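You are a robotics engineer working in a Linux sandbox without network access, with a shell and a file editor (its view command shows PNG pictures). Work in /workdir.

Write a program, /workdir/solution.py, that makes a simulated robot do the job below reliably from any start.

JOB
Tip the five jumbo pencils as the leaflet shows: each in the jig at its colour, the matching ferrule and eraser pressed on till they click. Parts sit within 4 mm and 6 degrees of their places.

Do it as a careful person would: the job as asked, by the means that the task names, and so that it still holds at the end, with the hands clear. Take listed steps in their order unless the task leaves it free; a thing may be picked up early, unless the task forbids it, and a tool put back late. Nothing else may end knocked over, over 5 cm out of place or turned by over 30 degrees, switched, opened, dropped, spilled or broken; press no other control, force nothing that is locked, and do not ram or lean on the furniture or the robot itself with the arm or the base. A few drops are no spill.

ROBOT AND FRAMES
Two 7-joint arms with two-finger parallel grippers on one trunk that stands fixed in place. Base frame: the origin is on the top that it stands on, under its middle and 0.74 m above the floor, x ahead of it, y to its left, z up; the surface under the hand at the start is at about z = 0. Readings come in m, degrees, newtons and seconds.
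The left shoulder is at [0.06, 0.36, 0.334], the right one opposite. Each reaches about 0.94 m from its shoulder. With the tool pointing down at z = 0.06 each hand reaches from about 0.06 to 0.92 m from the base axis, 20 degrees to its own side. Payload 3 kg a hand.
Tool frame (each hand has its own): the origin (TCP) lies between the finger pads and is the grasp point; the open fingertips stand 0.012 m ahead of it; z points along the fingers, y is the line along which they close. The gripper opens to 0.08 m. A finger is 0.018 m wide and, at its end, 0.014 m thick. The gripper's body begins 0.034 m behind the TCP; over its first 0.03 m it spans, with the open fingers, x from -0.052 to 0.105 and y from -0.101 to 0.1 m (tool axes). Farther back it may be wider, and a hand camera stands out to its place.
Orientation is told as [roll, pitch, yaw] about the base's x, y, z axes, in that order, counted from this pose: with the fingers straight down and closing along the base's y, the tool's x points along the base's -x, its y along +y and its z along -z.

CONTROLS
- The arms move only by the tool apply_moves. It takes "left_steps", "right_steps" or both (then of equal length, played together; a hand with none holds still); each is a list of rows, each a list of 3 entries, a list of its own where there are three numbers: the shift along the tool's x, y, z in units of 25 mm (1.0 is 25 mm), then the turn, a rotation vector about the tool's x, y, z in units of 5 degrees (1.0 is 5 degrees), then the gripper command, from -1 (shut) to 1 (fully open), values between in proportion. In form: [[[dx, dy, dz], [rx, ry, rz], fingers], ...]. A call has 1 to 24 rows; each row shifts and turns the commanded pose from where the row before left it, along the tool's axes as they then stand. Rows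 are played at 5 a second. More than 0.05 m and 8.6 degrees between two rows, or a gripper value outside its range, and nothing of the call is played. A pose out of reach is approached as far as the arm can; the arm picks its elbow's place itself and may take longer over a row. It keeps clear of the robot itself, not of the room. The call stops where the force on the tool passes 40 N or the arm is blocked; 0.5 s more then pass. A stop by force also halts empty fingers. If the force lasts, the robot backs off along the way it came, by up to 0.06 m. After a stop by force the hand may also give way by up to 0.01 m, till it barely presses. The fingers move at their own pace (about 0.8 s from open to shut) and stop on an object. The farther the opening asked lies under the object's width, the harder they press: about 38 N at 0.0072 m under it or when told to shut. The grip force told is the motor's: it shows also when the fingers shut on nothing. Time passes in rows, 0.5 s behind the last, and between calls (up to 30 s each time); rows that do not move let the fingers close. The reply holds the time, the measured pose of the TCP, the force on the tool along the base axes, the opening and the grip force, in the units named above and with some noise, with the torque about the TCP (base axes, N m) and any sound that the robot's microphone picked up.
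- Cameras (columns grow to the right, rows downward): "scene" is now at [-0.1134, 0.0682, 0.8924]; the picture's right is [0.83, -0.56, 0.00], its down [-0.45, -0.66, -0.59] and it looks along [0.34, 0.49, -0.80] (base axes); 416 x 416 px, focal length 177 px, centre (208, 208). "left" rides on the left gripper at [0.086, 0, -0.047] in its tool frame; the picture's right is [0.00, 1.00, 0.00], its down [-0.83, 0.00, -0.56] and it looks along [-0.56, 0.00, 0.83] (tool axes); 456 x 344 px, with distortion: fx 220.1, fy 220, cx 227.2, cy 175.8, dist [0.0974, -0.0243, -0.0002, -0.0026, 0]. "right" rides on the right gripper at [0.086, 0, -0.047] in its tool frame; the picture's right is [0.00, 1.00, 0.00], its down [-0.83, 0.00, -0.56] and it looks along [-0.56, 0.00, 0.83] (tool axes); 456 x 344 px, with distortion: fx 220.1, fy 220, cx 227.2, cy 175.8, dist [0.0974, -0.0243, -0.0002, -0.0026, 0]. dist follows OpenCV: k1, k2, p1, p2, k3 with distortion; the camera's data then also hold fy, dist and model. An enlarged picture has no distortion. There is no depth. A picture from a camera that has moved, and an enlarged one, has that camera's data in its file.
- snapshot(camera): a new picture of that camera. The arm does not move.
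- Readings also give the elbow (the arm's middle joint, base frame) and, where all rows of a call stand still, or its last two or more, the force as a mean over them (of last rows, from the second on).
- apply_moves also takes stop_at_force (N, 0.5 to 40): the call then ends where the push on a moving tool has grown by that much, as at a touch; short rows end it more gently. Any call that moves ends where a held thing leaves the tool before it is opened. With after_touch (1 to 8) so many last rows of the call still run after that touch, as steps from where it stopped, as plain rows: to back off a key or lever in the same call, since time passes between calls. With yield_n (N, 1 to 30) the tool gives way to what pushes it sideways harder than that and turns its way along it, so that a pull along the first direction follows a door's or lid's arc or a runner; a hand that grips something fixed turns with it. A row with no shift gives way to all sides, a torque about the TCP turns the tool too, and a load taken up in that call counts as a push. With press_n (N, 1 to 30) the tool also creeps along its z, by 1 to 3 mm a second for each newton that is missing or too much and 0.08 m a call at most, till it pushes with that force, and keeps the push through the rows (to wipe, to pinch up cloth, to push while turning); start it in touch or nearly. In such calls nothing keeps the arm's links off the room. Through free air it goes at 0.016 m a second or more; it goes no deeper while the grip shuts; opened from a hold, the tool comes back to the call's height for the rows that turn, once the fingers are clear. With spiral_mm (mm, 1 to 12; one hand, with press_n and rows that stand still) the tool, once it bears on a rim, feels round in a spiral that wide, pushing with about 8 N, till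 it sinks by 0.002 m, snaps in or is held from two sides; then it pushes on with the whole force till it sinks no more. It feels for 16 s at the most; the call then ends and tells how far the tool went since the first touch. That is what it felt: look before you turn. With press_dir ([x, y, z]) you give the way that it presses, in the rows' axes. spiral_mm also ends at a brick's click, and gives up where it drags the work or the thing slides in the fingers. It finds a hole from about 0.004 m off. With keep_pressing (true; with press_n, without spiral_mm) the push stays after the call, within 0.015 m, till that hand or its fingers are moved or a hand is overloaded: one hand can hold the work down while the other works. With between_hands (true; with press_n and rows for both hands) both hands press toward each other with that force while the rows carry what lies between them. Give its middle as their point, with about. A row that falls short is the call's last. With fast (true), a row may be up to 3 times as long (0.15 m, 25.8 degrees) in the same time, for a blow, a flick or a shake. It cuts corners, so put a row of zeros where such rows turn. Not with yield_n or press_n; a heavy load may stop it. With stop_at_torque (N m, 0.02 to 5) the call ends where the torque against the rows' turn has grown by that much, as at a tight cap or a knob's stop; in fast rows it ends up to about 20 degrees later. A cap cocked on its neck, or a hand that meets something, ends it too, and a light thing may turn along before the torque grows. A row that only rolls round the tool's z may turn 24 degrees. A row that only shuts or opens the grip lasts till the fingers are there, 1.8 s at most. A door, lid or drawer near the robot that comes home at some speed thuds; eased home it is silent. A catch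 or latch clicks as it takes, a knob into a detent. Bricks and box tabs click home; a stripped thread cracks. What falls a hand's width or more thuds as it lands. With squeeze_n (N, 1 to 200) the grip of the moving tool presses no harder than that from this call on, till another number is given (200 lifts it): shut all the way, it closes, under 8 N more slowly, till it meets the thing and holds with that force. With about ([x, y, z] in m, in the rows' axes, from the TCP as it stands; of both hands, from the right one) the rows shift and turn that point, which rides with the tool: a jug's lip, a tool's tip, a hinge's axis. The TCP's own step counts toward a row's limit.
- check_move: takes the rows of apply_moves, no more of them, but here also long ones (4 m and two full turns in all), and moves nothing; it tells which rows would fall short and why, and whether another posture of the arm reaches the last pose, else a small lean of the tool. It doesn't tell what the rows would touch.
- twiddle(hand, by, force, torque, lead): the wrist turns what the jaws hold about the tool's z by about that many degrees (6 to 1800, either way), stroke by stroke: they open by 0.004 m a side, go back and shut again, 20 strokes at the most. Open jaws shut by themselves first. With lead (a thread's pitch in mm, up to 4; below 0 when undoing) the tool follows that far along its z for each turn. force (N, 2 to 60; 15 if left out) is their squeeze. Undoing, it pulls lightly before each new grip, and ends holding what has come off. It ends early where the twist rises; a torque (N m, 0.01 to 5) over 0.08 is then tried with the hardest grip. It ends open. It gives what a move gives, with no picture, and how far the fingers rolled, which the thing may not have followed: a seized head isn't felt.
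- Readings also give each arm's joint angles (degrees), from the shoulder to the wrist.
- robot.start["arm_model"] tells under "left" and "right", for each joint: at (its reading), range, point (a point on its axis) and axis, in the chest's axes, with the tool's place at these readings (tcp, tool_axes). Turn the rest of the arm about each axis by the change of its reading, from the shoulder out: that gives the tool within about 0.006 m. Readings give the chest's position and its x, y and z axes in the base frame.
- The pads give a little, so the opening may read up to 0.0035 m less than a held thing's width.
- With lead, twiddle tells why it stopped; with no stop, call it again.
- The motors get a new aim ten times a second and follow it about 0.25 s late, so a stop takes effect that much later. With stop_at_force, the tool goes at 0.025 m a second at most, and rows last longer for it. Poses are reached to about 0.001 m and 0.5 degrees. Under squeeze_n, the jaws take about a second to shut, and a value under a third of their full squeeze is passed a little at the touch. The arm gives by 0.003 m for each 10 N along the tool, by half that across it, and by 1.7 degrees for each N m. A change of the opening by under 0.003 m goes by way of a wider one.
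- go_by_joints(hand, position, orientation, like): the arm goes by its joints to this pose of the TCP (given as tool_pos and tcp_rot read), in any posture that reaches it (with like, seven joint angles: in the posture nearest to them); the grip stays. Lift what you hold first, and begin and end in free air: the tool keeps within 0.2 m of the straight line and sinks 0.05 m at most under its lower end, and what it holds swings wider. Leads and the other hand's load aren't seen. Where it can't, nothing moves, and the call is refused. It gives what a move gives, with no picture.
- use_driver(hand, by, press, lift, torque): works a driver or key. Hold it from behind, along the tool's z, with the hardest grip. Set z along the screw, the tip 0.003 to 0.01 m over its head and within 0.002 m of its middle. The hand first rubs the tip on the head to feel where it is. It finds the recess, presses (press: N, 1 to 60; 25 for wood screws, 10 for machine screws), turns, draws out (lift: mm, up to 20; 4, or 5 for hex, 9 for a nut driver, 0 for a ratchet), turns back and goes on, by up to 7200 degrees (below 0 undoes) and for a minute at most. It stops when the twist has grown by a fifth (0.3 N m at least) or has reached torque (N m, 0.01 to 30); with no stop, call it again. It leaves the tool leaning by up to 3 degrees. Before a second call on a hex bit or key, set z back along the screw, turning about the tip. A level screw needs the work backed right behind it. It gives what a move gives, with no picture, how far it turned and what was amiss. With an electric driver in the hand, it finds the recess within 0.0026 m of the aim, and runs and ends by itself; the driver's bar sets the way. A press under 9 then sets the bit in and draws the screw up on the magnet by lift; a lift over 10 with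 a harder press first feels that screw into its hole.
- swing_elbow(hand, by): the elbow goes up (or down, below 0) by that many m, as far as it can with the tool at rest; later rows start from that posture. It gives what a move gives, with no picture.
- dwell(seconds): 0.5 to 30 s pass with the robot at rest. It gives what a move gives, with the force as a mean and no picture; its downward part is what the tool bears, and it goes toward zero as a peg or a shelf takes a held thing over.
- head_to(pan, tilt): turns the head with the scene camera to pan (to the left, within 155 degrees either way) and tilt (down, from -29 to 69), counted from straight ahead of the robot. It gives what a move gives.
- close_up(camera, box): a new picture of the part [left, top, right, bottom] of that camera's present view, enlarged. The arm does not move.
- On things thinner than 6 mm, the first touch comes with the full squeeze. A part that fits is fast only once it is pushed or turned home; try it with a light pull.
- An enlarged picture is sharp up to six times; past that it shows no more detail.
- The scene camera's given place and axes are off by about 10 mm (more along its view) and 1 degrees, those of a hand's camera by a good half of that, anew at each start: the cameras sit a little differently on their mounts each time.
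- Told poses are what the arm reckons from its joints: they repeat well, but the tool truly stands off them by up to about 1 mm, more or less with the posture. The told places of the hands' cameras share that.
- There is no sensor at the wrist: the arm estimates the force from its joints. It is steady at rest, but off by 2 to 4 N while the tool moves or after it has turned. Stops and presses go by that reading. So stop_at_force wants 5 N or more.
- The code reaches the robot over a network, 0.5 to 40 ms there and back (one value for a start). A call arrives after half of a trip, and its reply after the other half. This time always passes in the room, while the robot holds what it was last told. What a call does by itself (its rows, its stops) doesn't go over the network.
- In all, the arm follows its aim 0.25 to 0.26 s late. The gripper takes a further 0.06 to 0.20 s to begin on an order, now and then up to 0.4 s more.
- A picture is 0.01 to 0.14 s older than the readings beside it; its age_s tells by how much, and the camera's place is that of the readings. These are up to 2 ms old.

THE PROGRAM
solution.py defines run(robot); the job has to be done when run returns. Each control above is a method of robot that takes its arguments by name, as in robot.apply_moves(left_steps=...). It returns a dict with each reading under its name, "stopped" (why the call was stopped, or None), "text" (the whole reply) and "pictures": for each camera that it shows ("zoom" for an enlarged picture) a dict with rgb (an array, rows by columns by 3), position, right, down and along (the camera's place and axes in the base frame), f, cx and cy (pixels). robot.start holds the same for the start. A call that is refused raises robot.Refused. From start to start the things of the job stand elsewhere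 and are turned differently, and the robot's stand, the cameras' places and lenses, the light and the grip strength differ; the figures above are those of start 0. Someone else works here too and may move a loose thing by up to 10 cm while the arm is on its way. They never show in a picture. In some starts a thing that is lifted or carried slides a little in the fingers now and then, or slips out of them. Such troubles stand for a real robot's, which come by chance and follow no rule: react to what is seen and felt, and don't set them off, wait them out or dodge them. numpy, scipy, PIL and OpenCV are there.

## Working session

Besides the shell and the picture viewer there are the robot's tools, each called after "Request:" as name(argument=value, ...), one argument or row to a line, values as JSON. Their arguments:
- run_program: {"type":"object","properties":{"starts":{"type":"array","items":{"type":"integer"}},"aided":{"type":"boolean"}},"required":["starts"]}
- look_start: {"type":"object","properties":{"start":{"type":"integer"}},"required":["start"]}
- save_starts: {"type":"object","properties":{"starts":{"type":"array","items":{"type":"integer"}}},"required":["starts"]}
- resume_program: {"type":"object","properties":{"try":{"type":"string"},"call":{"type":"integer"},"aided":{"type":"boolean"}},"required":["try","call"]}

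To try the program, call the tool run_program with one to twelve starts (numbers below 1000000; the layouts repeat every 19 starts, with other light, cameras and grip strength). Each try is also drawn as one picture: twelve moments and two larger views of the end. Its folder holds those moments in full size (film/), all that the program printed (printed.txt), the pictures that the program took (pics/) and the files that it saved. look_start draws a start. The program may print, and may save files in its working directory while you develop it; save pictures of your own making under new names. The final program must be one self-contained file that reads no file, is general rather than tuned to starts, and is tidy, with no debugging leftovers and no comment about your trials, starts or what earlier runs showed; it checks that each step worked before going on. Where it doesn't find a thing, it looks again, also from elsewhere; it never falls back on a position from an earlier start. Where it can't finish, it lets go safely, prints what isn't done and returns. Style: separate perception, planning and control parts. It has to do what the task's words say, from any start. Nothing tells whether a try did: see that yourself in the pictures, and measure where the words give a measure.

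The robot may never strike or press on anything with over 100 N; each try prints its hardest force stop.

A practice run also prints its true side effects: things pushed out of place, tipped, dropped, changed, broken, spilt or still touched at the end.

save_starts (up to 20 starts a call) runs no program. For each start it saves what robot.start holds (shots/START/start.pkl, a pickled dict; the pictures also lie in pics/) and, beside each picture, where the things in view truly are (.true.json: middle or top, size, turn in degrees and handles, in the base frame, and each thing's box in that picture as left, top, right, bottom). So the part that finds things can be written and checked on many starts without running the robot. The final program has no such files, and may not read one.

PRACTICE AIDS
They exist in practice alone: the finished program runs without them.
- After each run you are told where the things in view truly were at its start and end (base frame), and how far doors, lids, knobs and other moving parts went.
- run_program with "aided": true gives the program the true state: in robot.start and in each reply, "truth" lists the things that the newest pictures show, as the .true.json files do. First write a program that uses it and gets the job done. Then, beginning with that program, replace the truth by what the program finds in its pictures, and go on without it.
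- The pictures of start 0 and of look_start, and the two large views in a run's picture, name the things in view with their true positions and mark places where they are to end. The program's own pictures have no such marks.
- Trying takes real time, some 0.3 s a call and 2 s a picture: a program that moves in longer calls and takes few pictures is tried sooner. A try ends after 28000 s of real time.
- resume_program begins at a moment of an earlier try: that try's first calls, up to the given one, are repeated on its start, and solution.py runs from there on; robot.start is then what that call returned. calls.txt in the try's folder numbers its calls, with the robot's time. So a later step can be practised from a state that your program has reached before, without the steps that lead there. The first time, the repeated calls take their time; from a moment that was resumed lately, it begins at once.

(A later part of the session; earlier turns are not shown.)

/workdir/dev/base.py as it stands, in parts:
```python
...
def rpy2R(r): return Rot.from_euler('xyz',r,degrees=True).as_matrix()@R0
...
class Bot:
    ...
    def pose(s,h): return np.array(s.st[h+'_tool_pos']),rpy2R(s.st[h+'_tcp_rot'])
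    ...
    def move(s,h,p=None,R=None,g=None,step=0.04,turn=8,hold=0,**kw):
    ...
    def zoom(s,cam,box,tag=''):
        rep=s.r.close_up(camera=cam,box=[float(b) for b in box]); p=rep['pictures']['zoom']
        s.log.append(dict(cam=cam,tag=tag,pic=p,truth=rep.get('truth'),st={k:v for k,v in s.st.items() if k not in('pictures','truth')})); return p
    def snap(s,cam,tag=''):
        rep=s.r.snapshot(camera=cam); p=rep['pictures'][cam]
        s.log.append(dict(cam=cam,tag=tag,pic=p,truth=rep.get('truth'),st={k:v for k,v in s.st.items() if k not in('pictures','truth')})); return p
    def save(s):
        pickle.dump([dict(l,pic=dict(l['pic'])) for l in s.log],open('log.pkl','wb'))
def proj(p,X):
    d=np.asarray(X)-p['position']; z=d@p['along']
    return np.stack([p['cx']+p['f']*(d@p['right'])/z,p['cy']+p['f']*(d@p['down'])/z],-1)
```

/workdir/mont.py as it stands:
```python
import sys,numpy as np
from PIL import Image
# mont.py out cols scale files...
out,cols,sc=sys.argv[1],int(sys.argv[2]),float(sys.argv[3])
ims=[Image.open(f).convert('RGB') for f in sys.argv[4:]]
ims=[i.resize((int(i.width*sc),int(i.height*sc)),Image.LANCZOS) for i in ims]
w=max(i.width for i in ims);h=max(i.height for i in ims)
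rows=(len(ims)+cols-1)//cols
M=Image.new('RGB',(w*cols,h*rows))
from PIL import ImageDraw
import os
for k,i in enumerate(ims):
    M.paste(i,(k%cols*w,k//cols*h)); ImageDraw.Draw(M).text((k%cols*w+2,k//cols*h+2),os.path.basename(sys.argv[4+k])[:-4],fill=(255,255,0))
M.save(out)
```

View /workdir/pics/m.png

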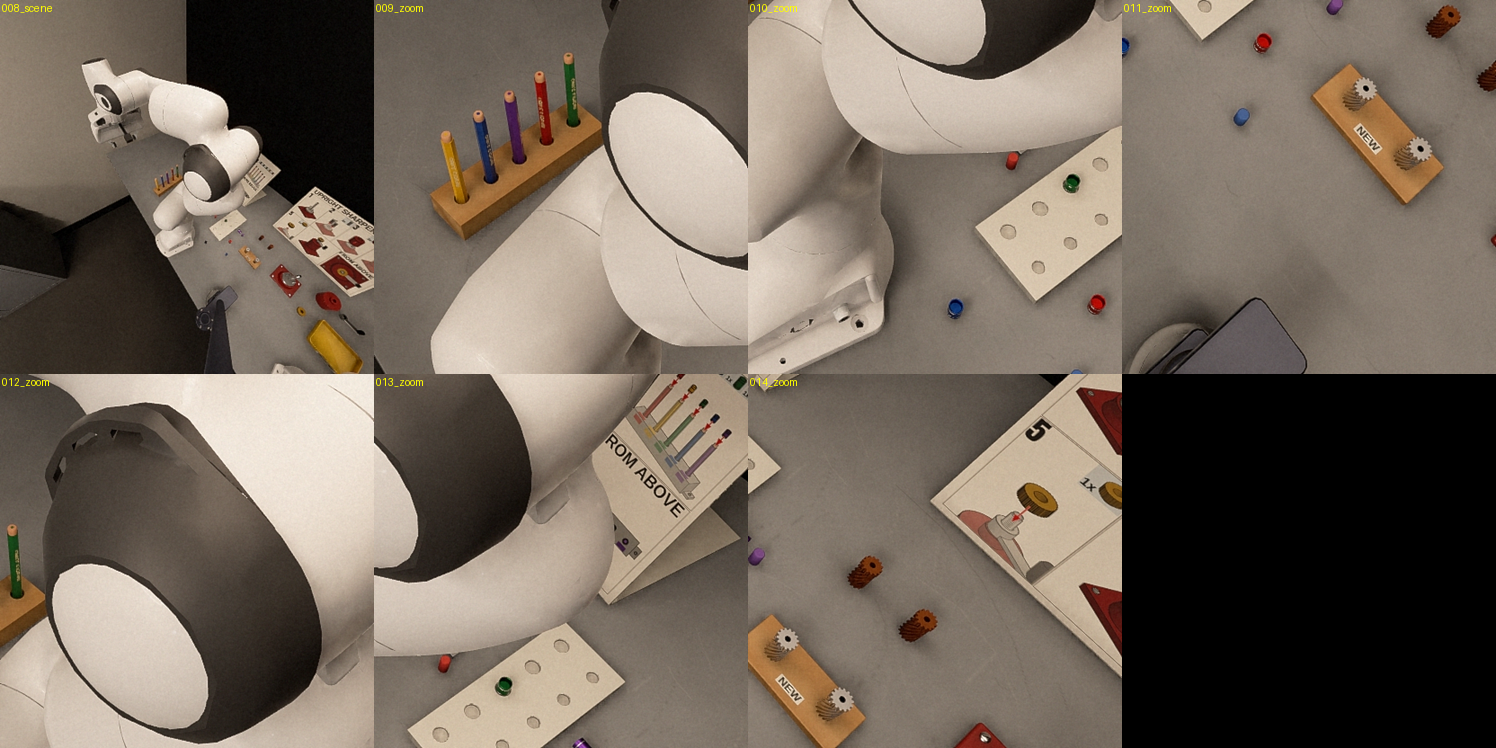

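```bash
cd /workdir; cat > dev/e2.py <<'E'
def zat(b,h,X,half,tag=''):
    p,R=b.pose(h)
    c=dict(position=p+R@[0.086,0,-0.047],right=R@[0,1,0],down=R@[-0.828,0,-0.561],along=R@[-0.561,0,0.828],f=220,cx=227,cy=176)
    u,v=proj(c,X); return b.zoom(h,[u-half,v-half,u+half,v+half],tag)
def run(robot):
    b=Bot(robot)
    b.move('left',[0.45,0.25,0.40]); b.move('right',[0.40,-0.1,0.35])
    b.move('left',[0.40,0.20,0.30],rpy2R([0,-56,-90]))
    print(b.st['text'])
    b.snap('left'); zat(b,'left',[0.38,-0.1,0.40],70)
    b.move('right',None,[0,0,90],g=-0.6,hold=4)
    zat(b,'left',[0.40,-0.1,0.40],80)
    zat(b,'left',[0.40,-0.1,0.36],30)
    b.move('left',[0.30,0.35,0.35],[0,0,0])
    b.move('right',[0.381,-0.125,0.2],[0,0,0],g=0.0)
    b.move('right',[0.381,-0.125,0.05])
    b.snap('right'); zat(b,'right',[0.381,-0.125,0.009],30)
    b.move('right',[0.309,-0.138,0.07])
    zat(b,'right',[0.309,-0.138,0.005],30)
    b.move('right',[0.31,-0.07,0.08])
    b.snap('right');zat(b,'right',[0.31,-0.07,0.035],40)
    b.move('right',[0.441,-0.241,0.07])
    zat(b,'right',[0.441,-0.241,0.011],30)
    b.move('left',[0.255,0.23,0.17])
    b.snap('left');zat(b,'left',[0.255,0.23,0.14],40);zat(b,'left',[0.255,0.23,0.04],30)
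    b.save()
E
cat dev/base.py dev/e2.py > solution.py
```

```text
(no output)
```

Request:
run_program(
  starts=[1],
  aided=true,
)

```text
start 1: the program ran to its end; ended at 25 s after 24 calls; force stops 0; side effects: none; picture: runs/005_start1/film.png
truly, at the start (base frame, m): jumbo pencil middle [0.379, 0.249, 0.077], turned -81.0 degrees; jumbo pencil middle [0.255, 0.23, 0.077], turned -56.0 degrees; jumbo pencil middle [0.421, 0.256, 0.077], turned -31.0 degrees; jumbo pencil middle [0.296, 0.236, 0.077], turned -6.0 degrees; jumbo pencil middle [0.338, 0.243, 0.077], turned 19.0 degrees; ferrule middle [0.381, -0.125, 0.009], turned -88.0 degrees; ferrule middle [0.425, -0.293, 0.009], turned -144.0 degrees; eraser plug middle [0.441, -0.241, 0.011], turned 57.0 degrees; leaflet middle [0.61, 0.077, 0.133], turned -88.0 degrees; rusty cutter middle [0.39, -0.37, 0.021], turned -90.0 degrees; rusty cutter middle [0.39, -0.43, 0.021], turned -90.0 degrees; tip board middle [0.305, -0.205, 0.006], turned -90.0 degrees; cutter board middle [0.27, -0.4, 0.012], turned -90.0 degrees; leaflet middle [0.609, -0.57, 0.133], turned -90.0 degrees; jumbo pencil block middle [0.338, 0.243, 0.016], turned -81.0 degrees
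truly, at the end (base frame, m): jumbo pencil middle [0.379, 0.249, 0.077], turned -81.0 degrees; jumbo pencil middle [0.255, 0.23, 0.077], turned -56.0 degrees; jumbo pencil middle [0.421, 0.256, 0.077], turned -31.0 degrees; jumbo pencil middle [0.296, 0.236, 0.077], turned -6.0 degrees; jumbo pencil middle [0.338, 0.243, 0.077], turned 19.0 degrees; eraser plug middle [0.409, 0.071, 0.011], turned 115.0 degrees; ferrule middle [0.381, -0.125, 0.009], turned -88.0 degrees; ferrule middle [0.425, -0.293, 0.009], turned -144.0 degrees; eraser plug middle [0.441, -0.241, 0.011], turned 57.0 degrees; ferrule middle [0.347, -0.183, 0.017], turned -90.0 degrees; tip board middle [0.305, -0.205, 0.006], turned -90.0 degrees; jumbo pencil block middle [0.338, 0.243, 0.016], turned -81.0 degrees; cutter board middle [0.27, -0.4, 0.012], turned -90.0 degrees; leaflet middle [0.61, 0.077, 0.133], turned -88.0 degrees; leaflet middle [0.609, -0.57, 0.133], turned -90.0 degrees
time: 6.3
left_tool_pos: [0.4, 0.1992, 0.3002]
left_tcp_rot: [0.3, -56.0, -90.5]
left_force: [1.8, 0.6, 0.4]
left_torque: [0.0, 0.38, 0.24]
left_opening: 0.0801
left_gripper_force: 0.0
left_joint angles: [57.9, -45.7, -52.7, 163.4, 32.2, 39.6, -102.8]
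left_elbow: [0.014, 0.5571, 0.5909]
right_tool_pos: [0.4001, -0.1001, 0.3501]
right_tcp_rot: [0.0, 0.0, 0.0]
right_force: [0.8, -1.4, -0.6]
right_torque: [0.01, 0.13, 0.01]
right_opening: 0.0801
right_gripper_force: 0.2
right_joint angles: [16.2, -23.0, 19.5, 138.5, 8.3, 63.5, 30.5]
right_elbow: [0.003, -0.3481, 0.655]
left joints allow a turn about the tool's z of: [160.0, -240.0]
chest position: [-0.0, 0.0, 0.3339]
chest axes: [[1.0, 0.0, 0.0], [0.0, 1.0, 0.0001], [0.0, -0.0001, 1.0]]
head pan, tilt: [1.5, 65.4]
```

```bash
cd /workdir; d=$(ls -d runs/* | tail -1); python3 mont.py pics/m.png 4 1 $(ls $d/pics/*.png | grep -v 000_) && echo ok
```

```text
ok
```

View /workdir/pics/m.png

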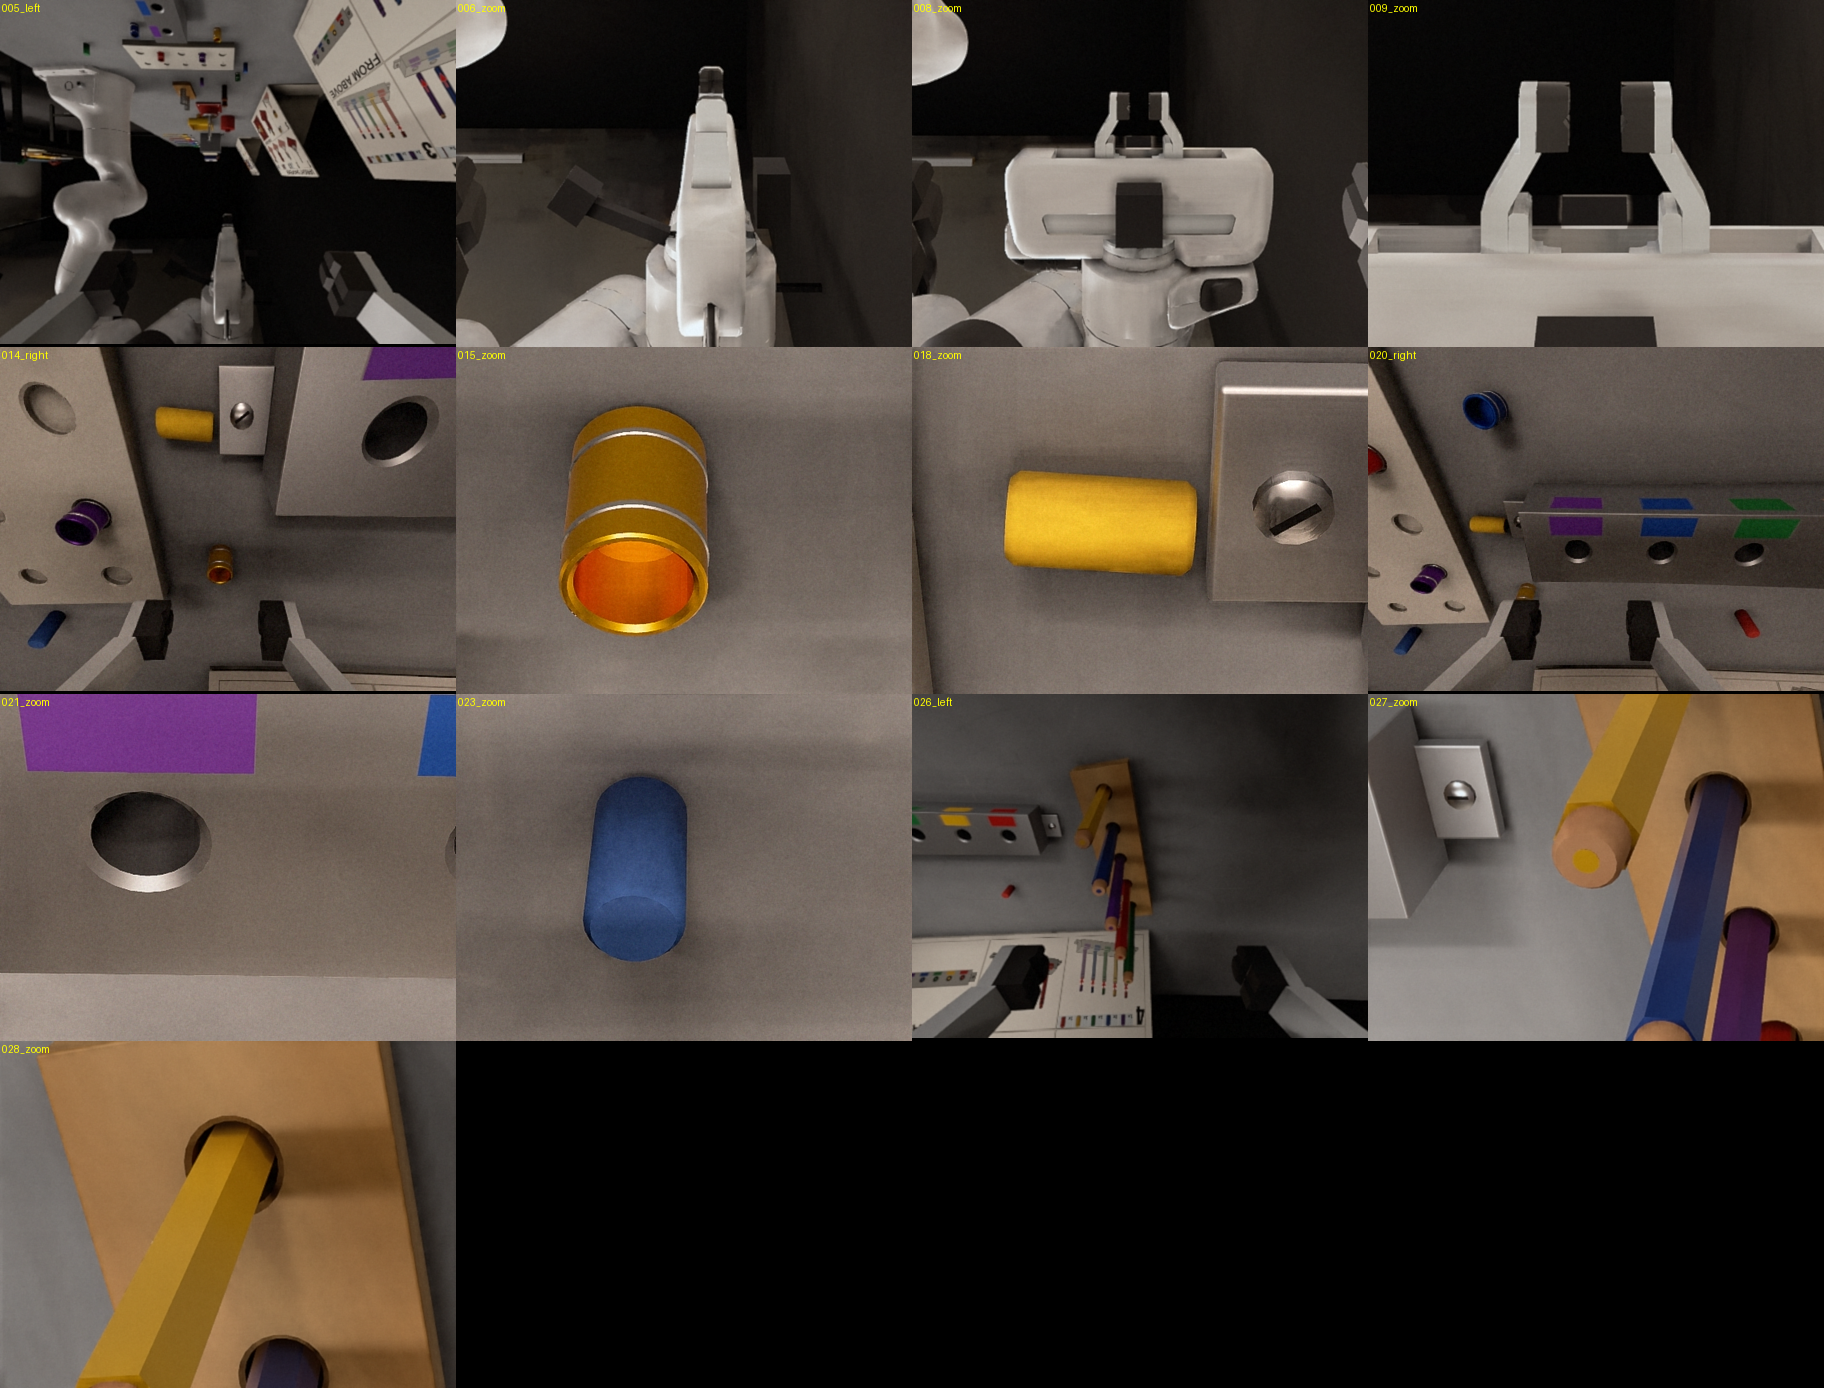

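```bash
cd /workdir; cat > dev/e3.py <<'E'
def run(robot):
    b=Bot(robot)
    for h,sg in(('left',1),('right',-1)):
        p,R=b.pose(h)
        b.move(h,[p[0],p[1],0.40])
    b.move('right',[0.42,-0.42,0.40],[0,22,0])
    b.move('left',[0.42,0.15,0.40],[0,22,0])
    def look(h):
        b.snap(h)
        b.zoom(h,[114,0,342,172]); b.zoom(h,[114,130,342,302])
    look('right'); look('left')
    b.move('left',[0.42,0.52,0.40],[0,22,0]); look('left')
    p=b.snap('scene')
    pan=robot.start['head pan, tilt'][0]
    for y in ((0.35,0.0) if pan>30 else (0.1,-0.25)):
        u,v=proj(p,[0.33,y,0]); b.zoom('scene',[u-60,v-60,u+60,v+60])
    b.move('right',[0.42,-0.14,0.40],[0,22,0]); look('right')
    b.save()
E
cat dev/base.py dev/e3.py > solution.py
```

```text
(no output)
```

Request:
run_program(
  starts=[0,1,2,3,4,5,6,7,8,9],
  aided=true,
)

```text
start 0: the program ran to its end; ended at 16 s after 21 calls; force stops 0; side effects: none; picture: runs/006_start0/film.png
truly, at the start (base frame, m): jumbo pencil middle [0.213, 0.697, 0.077], turned -83.0 degrees; jumbo pencil middle [0.088, 0.681, 0.077], turned -58.0 degrees; jumbo pencil middle [0.255, 0.702, 0.077], turned -33.0 degrees; jumbo pencil middle [0.13, 0.686, 0.077], turned -8.0 degrees; jumbo pencil middle [0.171, 0.692, 0.077], turned 17.0 degrees; eraser plug middle [0.275, 0.323, 0.011], turned -91.0 degrees; ferrule middle [0.376, 0.428, 0.009], turned -179.0 degrees; eraser plug middle [0.427, 0.467, 0.011], turned -176.0 degrees; eraser plug middle [0.225, 0.453, 0.011], turned 116.0 degrees; leaflet middle [0.609, -0.12, 0.133], turned -90.0 degrees; rusty cutter middle [0.39, 0.02, 0.021], turned -90.0 degrees; rusty cutter middle [0.39, 0.08, 0.021], turned -90.0 degrees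; jumbo pencil block middle [0.171, 0.692, 0.016], turned -83.0 degrees; new cutter middle [0.27, 0.02, 0.033], turned -90.0 degrees; cutter board middle [0.27, 0.05, 0.012], turned -90.0 degrees; bell housing middle [0.4, -0.27, 0.034], turned -90.0 degrees
truly, at the end (base frame, m): jumbo pencil middle [0.213, 0.697, 0.077], turned -83.0 degrees; jumbo pencil middle [0.088, 0.681, 0.077], turned -58.0 degrees; jumbo pencil middle [0.255, 0.702, 0.077], turned -33.0 degrees; jumbo pencil middle [0.13, 0.686, 0.077], turned -8.0 degrees; jumbo pencil middle [0.171, 0.692, 0.077], turned 17.0 degrees; ferrule middle [0.242, 0.165, 0.009], turned 61.0 degrees; eraser plug middle [0.275, 0.323, 0.011], turned -91.0 degrees; ferrule middle [0.376, 0.428, 0.009], turned -179.0 degrees; eraser plug middle [0.427, 0.467, 0.011], turned -176.0 degrees; ferrule middle [0.305, 0.267, 0.017], turned -90.0 degrees; eraser plug middle [0.225, 0.453, 0.011], turned 116.0 degrees; eraser plug middle [0.179, 0.128, 0.011], turned 52.0 degrees; ferrule middle [0.328, 0.175, 0.007], turned 179.0 degrees; eraser plug middle [0.324, 0.15, 0.011], turned -66.0 degrees; leaflet middle [0.595, 0.469, 0.133], turned -98.0 degrees; leaflet middle [0.609, -0.12, 0.133], turned -90.0 degrees

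start 1: the program ran to its end; ended at 11 s after 21 calls; force stops 0; side effects: none; picture: runs/006_start1/film.png
truly, at the start (base frame, m): jumbo pencil middle [0.379, 0.249, 0.077], turned -81.0 degrees; jumbo pencil middle [0.255, 0.23, 0.077], turned -56.0 degrees; jumbo pencil middle [0.421, 0.256, 0.077], turned -31.0 degrees; jumbo pencil middle [0.296, 0.236, 0.077], turned -6.0 degrees; jumbo pencil middle [0.338, 0.243, 0.077], turned 19.0 degrees; ferrule middle [0.381, -0.125, 0.009], turned -88.0 degrees; ferrule middle [0.425, -0.293, 0.009], turned -144.0 degrees; eraser plug middle [0.441, -0.241, 0.011], turned 57.0 degrees; leaflet middle [0.61, 0.077, 0.133], turned -88.0 degrees; rusty cutter middle [0.39, -0.37, 0.021], turned -90.0 degrees; rusty cutter middle [0.39, -0.43, 0.021], turned -90.0 degrees; tip board middle [0.305, -0.205, 0.006], turned -90.0 degrees; cutter board middle [0.27, -0.4, 0.012], turned -90.0 degrees; leaflet middle [0.609, -0.57, 0.133], turned -90.0 degrees; jumbo pencil block middle [0.338, 0.243, 0.016], turned -81.0 degrees
truly, at the end (base frame, m): jumbo pencil middle [0.379, 0.249, 0.077], turned -81.0 degrees; jumbo pencil middle [0.255, 0.23, 0.077], turned -56.0 degrees; jumbo pencil middle [0.421, 0.256, 0.077], turned -31.0 degrees; jumbo pencil middle [0.296, 0.236, 0.077], turned -6.0 degrees; jumbo pencil middle [0.338, 0.243, 0.077], turned 19.0 degrees; ferrule middle [0.263, -0.183, 0.017], turned -90.0 degrees; eraser plug middle [0.409, 0.071, 0.011], turned 115.0 degrees; ferrule middle [0.381, -0.125, 0.009], turned -88.0 degrees; eraser plug middle [0.309, -0.138, 0.005], turned 176.0 degrees; ferrule middle [0.425, -0.293, 0.009], turned -144.0 degrees; ferrule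 middle [0.238, -0.118, 0.009], turned -160.0 degrees; eraser plug middle [0.441, -0.241, 0.011], turned 57.0 degrees; ferrule middle [0.347, -0.183, 0.017], turned -90.0 degrees; eraser plug middle [0.33, -0.322, 0.011], turned 87.0 degrees; tip board middle [0.305, -0.205, 0.006], turned -90.0 degrees; leaflet middle [0.61, 0.077, 0.133], turned -88.0 degrees

start 2: the program ran to its end; ended at 11 s after 21 calls; force stops 0; side effects: none; picture: runs/006_start2/film.png
truly, at the start (base frame, m): jumbo pencil middle [0.309, 0.202, 0.077], turned -120.0 degrees; jumbo pencil middle [0.2, 0.265, 0.077], turned -95.0 degrees; jumbo pencil middle [0.345, 0.181, 0.077], turned -70.0 degrees; jumbo pencil middle [0.236, 0.244, 0.077], turned -45.0 degrees; jumbo pencil middle [0.273, 0.223, 0.077], turned -20.0 degrees; eraser plug middle [0.374, 0.085, 0.011], turned 98.0 degrees; leaflet middle [0.541, 0.097, 0.133], turned -94.0 degrees; jumbo pencil block middle [0.273, 0.223, 0.016], turned -120.0 degrees
truly, at the end (base frame, m): jumbo pencil middle [0.309, 0.202, 0.077], turned -120.0 degrees; jumbo pencil middle [0.2, 0.265, 0.077], turned -95.0 degrees; jumbo pencil middle [0.345, 0.181, 0.077], turned -70.0 degrees; jumbo pencil middle [0.236, 0.244, 0.077], turned -45.0 degrees; jumbo pencil middle [0.273, 0.223, 0.077], turned -20.0 degrees; ferrule middle [0.3, -0.284, 0.009], turned -6.0 degrees; eraser plug middle [0.163, -0.031, 0.011], turned -152.0 degrees; ferrule middle [0.381, -0.176, 0.009], turned 100.0 degrees; eraser plug middle [0.374, 0.085, 0.011], turned 98.0 degrees; ferrule middle [0.255, -0.183, 0.017], turned -90.0 degrees; eraser plug middle [0.302, 0.08, 0.011], turned 127.0 degrees; ferrule middle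 [0.395, 0.012, 0.009], turned -101.0 degrees; eraser plug middle [0.164, 0.022, 0.011], turned -22.0 degrees; leaflet middle [0.541, 0.097, 0.133], turned -94.0 degrees; tip board middle [0.255, -0.205, 0.006], turned -90.0 degrees

start 3: the program ran to its end; ended at 12 s after 21 calls; force stops 0; side effects: none; picture: runs/006_start3/film.png
truly, at the start (base frame, m): jumbo pencil middle [0.351, 0.281, 0.077], turned -89.0 degrees; jumbo pencil middle [0.225, 0.278, 0.077], turned -64.0 degrees; jumbo pencil middle [0.393, 0.282, 0.077], turned -39.0 degrees; jumbo pencil middle [0.267, 0.279, 0.077], turned -14.0 degrees; jumbo pencil middle [0.309, 0.28, 0.077], turned 11.0 degrees; ferrule middle [0.593, -0.122, 0.009], turned 50.0 degrees; leaflet middle [0.569, 0.16, 0.133], turned -97.0 degrees; jumbo pencil block middle [0.309, 0.28, 0.016], turned -89.0 degrees; leaflet middle [0.609, -0.52, 0.133], turned -90.0 degrees
truly, at the end (base frame, m): jumbo pencil middle [0.351, 0.281, 0.077], turned -89.0 degrees; jumbo pencil middle [0.225, 0.278, 0.077], turned -64.0 degrees; jumbo pencil middle [0.393, 0.282, 0.077], turned -39.0 degrees; jumbo pencil middle [0.267, 0.279, 0.077], turned -14.0 degrees; jumbo pencil middle [0.309, 0.28, 0.077], turned 11.0 degrees; ferrule middle [0.253, -0.231, 0.009], turned 104.0 degrees; eraser plug middle [0.382, -0.218, 0.011], turned -173.0 degrees; ferrule middle [0.593, -0.122, 0.009], turned 50.0 degrees; ferrule middle [0.35, -0.106, 0.009], turned -10.0 degrees; eraser plug middle [0.169, 0.049, 0.011], turned 90.0 degrees; ferrule middle [0.199, -0.242, 0.009], turned 105.0 degrees; eraser plug middle [0.416, 0.009, 0.011], turned 56.0 degrees; ferrule middle [0.227, -0.109,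 0.017], turned -107.0 degrees; eraser plug middle [0.37, -0.033, 0.011], turned 153.0 degrees; rusty cutter middle [0.39, -0.32, 0.021], turned -90.0 degrees; new cutter middle [0.27, -0.32, 0.033], turned -90.0 degrees

start 4: the program ran to its end; ended at 12 s after 21 calls; force stops 0; side effects: none; picture: runs/006_start4/film.png
truly, at the start (base frame, m): jumbo pencil middle [0.232, 0.19, 0.077], turned -55.0 degrees; jumbo pencil middle [0.128, 0.118, 0.077], turned -30.0 degrees; jumbo pencil middle [0.266, 0.213, 0.077], turned -5.0 degrees; jumbo pencil middle [0.162, 0.142, 0.077], turned 20.0 degrees; jumbo pencil middle [0.197, 0.166, 0.077], turned 45.0 degrees; eraser plug middle [0.479, -0.368, 0.011], turned -145.0 degrees; leaflet middle [0.526, -0.023, 0.133], turned -89.0 degrees; rusty cutter middle [0.39, -0.53, 0.021], turned -90.0 degrees; leaflet middle [0.609, -0.67, 0.133], turned -90.0 degrees; new cutter middle [0.27, -0.47, 0.033], turned -90.0 degrees; new cutter middle [0.27, -0.53, 0.033], turned -90.0 degrees; tip board middle [0.305, -0.305, 0.006], turned -90.0 degrees; cutter board middle [0.27, -0.5, 0.012], turned -90.0 degrees; jumbo pencil block middle [0.197, 0.166, 0.016], turned -55.0 degrees
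truly, at the end (base frame, m): jumbo pencil middle [0.232, 0.19, 0.077], turned -55.0 degrees; jumbo pencil middle [0.128, 0.118, 0.077], turned -30.0 degrees; jumbo pencil middle [0.266, 0.213, 0.077], turned -5.0 degrees; jumbo pencil middle [0.162, 0.142, 0.077], turned 20.0 degrees; jumbo pencil middle [0.197, 0.166, 0.077], turned 45.0 degrees; ferrule middle [0.263, -0.283, 0.017], turned -90.0 degrees; eraser plug middle [0.221, -0.101, 0.011], turned 74.0 degrees; ferrule middle [0.323, -0.418, 0.009], turned -109.0 degrees; eraser plug middle [0.155, -0.099, 0.011], turned 125.0 degrees; ferrule middle [0.297, -0.378, 0.009], turned -60.0 degrees; eraser plug middle [0.158, -0.147, 0.011], turned 94.0 degrees; ferrule middle [0.14, -0.231, 0.009], turned -164.0 degrees; eraser plug middle [0.479, -0.368, 0.011], turned -145.0 degrees; ferrule middle [0.347, -0.283, 0.017], turned -90.0 degrees; eraser plug middle [0.185, -0.223, 0.011], turned 155.0 degrees; leaflet middle [0.526, -0.023, 0.133], turned -89.0 degrees

start 5: the program ran to its end; ended at 11 s after 21 calls; force stops 0; side effects: none; picture: runs/006_start5/film.png
truly, at the start (base frame, m): jumbo pencil middle [0.201, 0.196, 0.077], turned -43.0 degrees; eraser plug middle [0.409, -0.051, 0.011], turned 4.0 degrees; ferrule middle [0.411, -0.144, 0.009], turned 51.0 degrees; leaflet middle [0.584, 0.057, 0.133], turned -89.0 degrees; rusty cutter middle [0.39, -0.42, 0.021], turned -90.0 degrees; tip board middle [0.298, -0.291, 0.006], turned -71.0 degrees; rusty cutter middle [0.39, -0.48, 0.021], turned -90.0 degrees; cutter board middle [0.27, -0.45, 0.012], turned -90.0 degrees; jumbo pencil block middle [0.279, 0.227, 0.016], turned -68.0 degrees
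truly, at the end (base frame, m): jumbo pencil middle [0.318, 0.242, 0.077], turned -68.0 degrees; jumbo pencil middle [0.201, 0.196, 0.077], turned -43.0 degrees; jumbo pencil middle [0.357, 0.258, 0.077], turned -18.0 degrees; jumbo pencil middle [0.24, 0.211, 0.077], turned 7.0 degrees; jumbo pencil middle [0.279, 0.227, 0.077], turned 32.0 degrees; ferrule middle [0.184, -0.078, 0.009], turned -24.0 degrees; eraser plug middle [0.409, -0.051, 0.011], turned 4.0 degrees; ferrule middle [0.411, -0.144, 0.009], turned 51.0 degrees; eraser plug middle [0.177, -0.139, 0.011], turned 28.0 degrees; ferrule middle [0.26, -0.221, 0.007], turned 9.0 degrees; eraser plug middle [0.22, -0.114, 0.011], turned 110.0 degrees; eraser plug middle [0.245, -0.071, 0.011], turned 45.0 degrees; ferrule middle [0.254, -0.103, 0.009], turned 179.0 degrees; eraser plug middle [0.142, -0.251, 0.011], turned -47.0 degrees; leaflet middle [0.584, 0.057, 0.133], turned -89.0 degrees; tip board middle [0.298, -0.291, 0.006], turned -71.0 degrees

start 6: the program ran to its end; ended at 14 s after 21 calls; force stops 0; side effects: none; picture: runs/006_start6/film.png
truly, at the start (base frame, m): jumbo pencil middle [0.405, 0.278, 0.077], turned -116.0 degrees; jumbo pencil middle [0.291, 0.332, 0.077], turned -91.0 degrees; jumbo pencil middle [0.443, 0.26, 0.077], turned -66.0 degrees; jumbo pencil middle [0.329, 0.314, 0.077], turned -41.0 degrees; jumbo pencil middle [0.367, 0.296, 0.077], turned -16.0 degrees; ferrule middle [0.434, 0.03, 0.009], turned 53.0 degrees; leaflet middle [0.591, -0.054, 0.133], turned -81.0 degrees; tip board middle [0.305, -0.155, 0.006], turned -90.0 degrees; jumbo pencil block middle [0.367, 0.296, 0.016], turned -116.0 degrees
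truly, at the end (base frame, m): jumbo pencil middle [0.405, 0.278, 0.077], turned -116.0 degrees; jumbo pencil middle [0.291, 0.332, 0.077], turned -91.0 degrees; jumbo pencil middle [0.443, 0.26, 0.077], turned -66.0 degrees; jumbo pencil middle [0.329, 0.314, 0.077], turned -41.0 degrees; jumbo pencil middle [0.367, 0.296, 0.077], turned -16.0 degrees; eraser plug middle [0.192, 0.029, 0.011], turned 29.0 degrees; ferrule middle [0.434, 0.03, 0.009], turned 53.0 degrees; ferrule middle [0.367, 0.05, 0.009], turned -49.0 degrees; eraser plug middle [0.243, 0.122, 0.011], turned -7.0 degrees; ferrule middle [0.23, -0.033, 0.009], turned 66.0 degrees; eraser plug middle [0.191, 0.129, 0.011], turned -43.0 degrees; ferrule middle [0.382, -0.004, 0.009], turned -85.0 degrees; leaflet middle [0.591, -0.054, 0.133], turned -81.0 degrees; tip board middle [0.305, -0.155, 0.006], turned -90.0 degrees; rusty cutter middle [0.39, -0.32, 0.021], turned -90.0 degrees; new cutter middle [0.27, -0.32, 0.033], turned -90.0 degrees

start 7: the program ran to its end; ended at 15 s after 21 calls; force stops 0; side effects: none; picture: runs/006_start7/film.png
truly, at the start (base frame, m): jumbo pencil middle [0.319, 0.62, 0.077], turned -78.0 degrees; jumbo pencil middle [0.36, 0.629, 0.077], turned -28.0 degrees; eraser plug middle [0.49, 0.132, 0.011], turned 132.0 degrees; ferrule middle [0.388, 0.32, 0.009], turned 85.0 degrees; eraser plug middle [0.558, 0.174, 0.011], turned 172.0 degrees; leaflet middle [0.566, 0.419, 0.133], turned -94.0 degrees; rusty cutter middle [0.39, -0.02, 0.021], turned -90.0 degrees; rusty cutter middle [0.39, -0.08, 0.021], turned -90.0 degrees; jumbo pencil block middle [0.277, 0.612, 0.016], turned -78.0 degrees; tip board middle [0.301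, 0.139, 0.006], turned -91.0 degrees; cutter board middle [0.27, -0.05, 0.012], turned -90.0 degrees; leaflet middle [0.609, -0.22, 0.133], turned -90.0 degrees
truly, at the end (base frame, m): jumbo pencil middle [0.319, 0.62, 0.077], turned -78.0 degrees; jumbo pencil middle [0.195, 0.595, 0.077], turned -53.0 degrees; jumbo pencil middle [0.36, 0.629, 0.077], turned -28.0 degrees; jumbo pencil middle [0.236, 0.604, 0.077], turned -3.0 degrees; jumbo pencil middle [0.277, 0.612, 0.077], turned 22.0 degrees; ferrule middle [0.232, 0.336, 0.009], turned 158.0 degrees; eraser plug middle [0.49, 0.132, 0.011], turned 132.0 degrees; ferrule middle [0.388, 0.32, 0.009], turned 85.0 degrees; eraser plug middle [0.145, 0.182, 0.011], turned 29.0 degrees; ferrule middle [0.212, 0.27, 0.009], turned -112.0 degrees; eraser plug middle [0.267, 0.331, 0.011], turned 5.0 degrees; eraser plug middle [0.558, 0.174, 0.011], turned 172.0 degrees; ferrule middle [0.343, 0.16, 0.017], turned -91.0 degrees; eraser plug middle [0.356, 0.232, 0.011], turned 121.0 degrees; leaflet middle [0.566, 0.419, 0.133], turned -94.0 degrees; leaflet middle [0.609, -0.22, 0.133], turned -90.0 degrees

start 8: the program ran to its end; ended at 11 s after 21 calls; force stops 0; side effects: none; picture: runs/006_start8/film.png
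truly, at the start (base frame, m): jumbo pencil middle [0.232, 0.098, 0.077], turned -39.0 degrees; eraser plug middle [0.448, -0.16, 0.011], turned -25.0 degrees; ferrule middle [0.476, -0.209, 0.009], turned 151.0 degrees; ferrule middle [0.378, -0.351, 0.017], turned -95.0 degrees; eraser plug middle [0.519, -0.428, 0.011], turned -164.0 degrees; ferrule middle [0.42, -0.355, 0.017], turned -95.0 degrees; tip board middle [0.376, -0.373, 0.006], turned -95.0 degrees; leaflet middle [0.605, -0.13, 0.133], turned -89.0 degrees; rusty cutter middle [0.39, -0.52, 0.021], turned -90.0 degrees; jumbo pencil block middle [0.307, 0.135, 0.016], turned -64.0 degrees; rusty cutter middle [0.39, -0.58, 0.021], turned -90.0 degrees; cutter board middle [0.27, -0.55, 0.012], turned -90.0 degrees
truly, at the end (base frame, m): jumbo pencil middle [0.345, 0.154, 0.077], turned -64.0 degrees; jumbo pencil middle [0.232, 0.098, 0.077], turned -39.0 degrees; jumbo pencil middle [0.383, 0.172, 0.077], turned -14.0 degrees; jumbo pencil middle [0.27, 0.117, 0.077], turned 11.0 degrees; jumbo pencil middle [0.307, 0.135, 0.077], turned 36.0 degrees; ferrule middle [0.188, -0.139, 0.009], turned 170.0 degrees; eraser plug middle [0.448, -0.16, 0.011], turned -25.0 degrees; ferrule middle [0.476, -0.209, 0.009], turned 151.0 degrees; ferrule middle [0.378, -0.351, 0.017], turned -95.0 degrees; eraser plug middle [0.519, -0.428, 0.011], turned -164.0 degrees; ferrule middle [0.164, -0.203, 0.009], turned 171.0 degrees; eraser plug middle [0.221, -0.039, 0.011], turned -63.0 degrees; ferrule middle [0.42, -0.355, 0.017], turned -95.0 degrees; eraser plug middle [0.156, -0.445, 0.011], turned 29.0 degrees; leaflet middle [0.605, -0.13, 0.133], turned -89.0 degrees

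start 9: the program ran to its end; ended at 11 s after 21 calls; force stops 0; side effects: none; picture: runs/006_start9/film.png
truly, at the start (base frame, m): jumbo pencil middle [0.347, 0.177, 0.077], turned -119.0 degrees; jumbo pencil middle [0.236, 0.238, 0.077], turned -94.0 degrees; jumbo pencil middle [0.384, 0.157, 0.077], turned -69.0 degrees; jumbo pencil middle [0.273, 0.218, 0.077], turned -44.0 degrees; jumbo pencil middle [0.31, 0.197, 0.077], turned -19.0 degrees; ferrule middle [0.374, -0.154, 0.009], turned 90.0 degrees; ferrule middle [0.393, -0.098, 0.009], turned -100.0 degrees; eraser plug middle [0.412, -0.051, 0.011], turned 120.0 degrees; eraser plug middle [0.361, -0.325, 0.011], turned -84.0 degrees; ferrule middle [0.439, -0.105, 0.009], turned -15.0 degrees; leaflet middle [0.596, -0.144, 0.133], turned -88.0 degrees; jumbo pencil block middle [0.31, 0.197, 0.016], turned -119.0 degrees; rusty cutter middle [0.39, -0.42, 0.021], turned -90.0 degrees; tip board middle [0.305, -0.255, 0.006], turned -90.0 degrees; rusty cutter middle [0.39, -0.48, 0.021], turned -90.0 degrees; cutter board middle [0.27, -0.45, 0.012], turned -90.0 degrees
truly, at the end (base frame, m): jumbo pencil middle [0.347, 0.177, 0.077], turned -119.0 degrees; jumbo pencil middle [0.236, 0.238, 0.077], turned -94.0 degrees; jumbo pencil middle [0.384, 0.157, 0.077], turned -69.0 degrees; jumbo pencil middle [0.273, 0.218, 0.077], turned -44.0 degrees; jumbo pencil middle [0.31, 0.197, 0.077], turned -19.0 degrees; ferrule middle [0.374, -0.154, 0.009], turned 90.0 degrees; eraser plug middle [0.167, -0.021, 0.011], turned 157.0 degrees; ferrule middle [0.393, -0.098, 0.009], turned -100.0 degrees; ferrule middle [0.305, -0.233, 0.017], turned -90.0 degrees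; eraser plug middle [0.412, -0.051, 0.011], turned 120.0 degrees; ferrule middle [0.249, -0.322, 0.009], turned -65.0 degrees; eraser plug middle [0.361, -0.325, 0.011], turned -84.0 degrees; ferrule middle [0.439, -0.105, 0.009], turned -15.0 degrees; eraser plug middle [0.168, -0.165, 0.011], turned -77.0 degrees; leaflet middle [0.596, -0.144, 0.133], turned -88.0 degrees; tip board middle [0.305, -0.255, 0.006], turned -90.0 degrees
```

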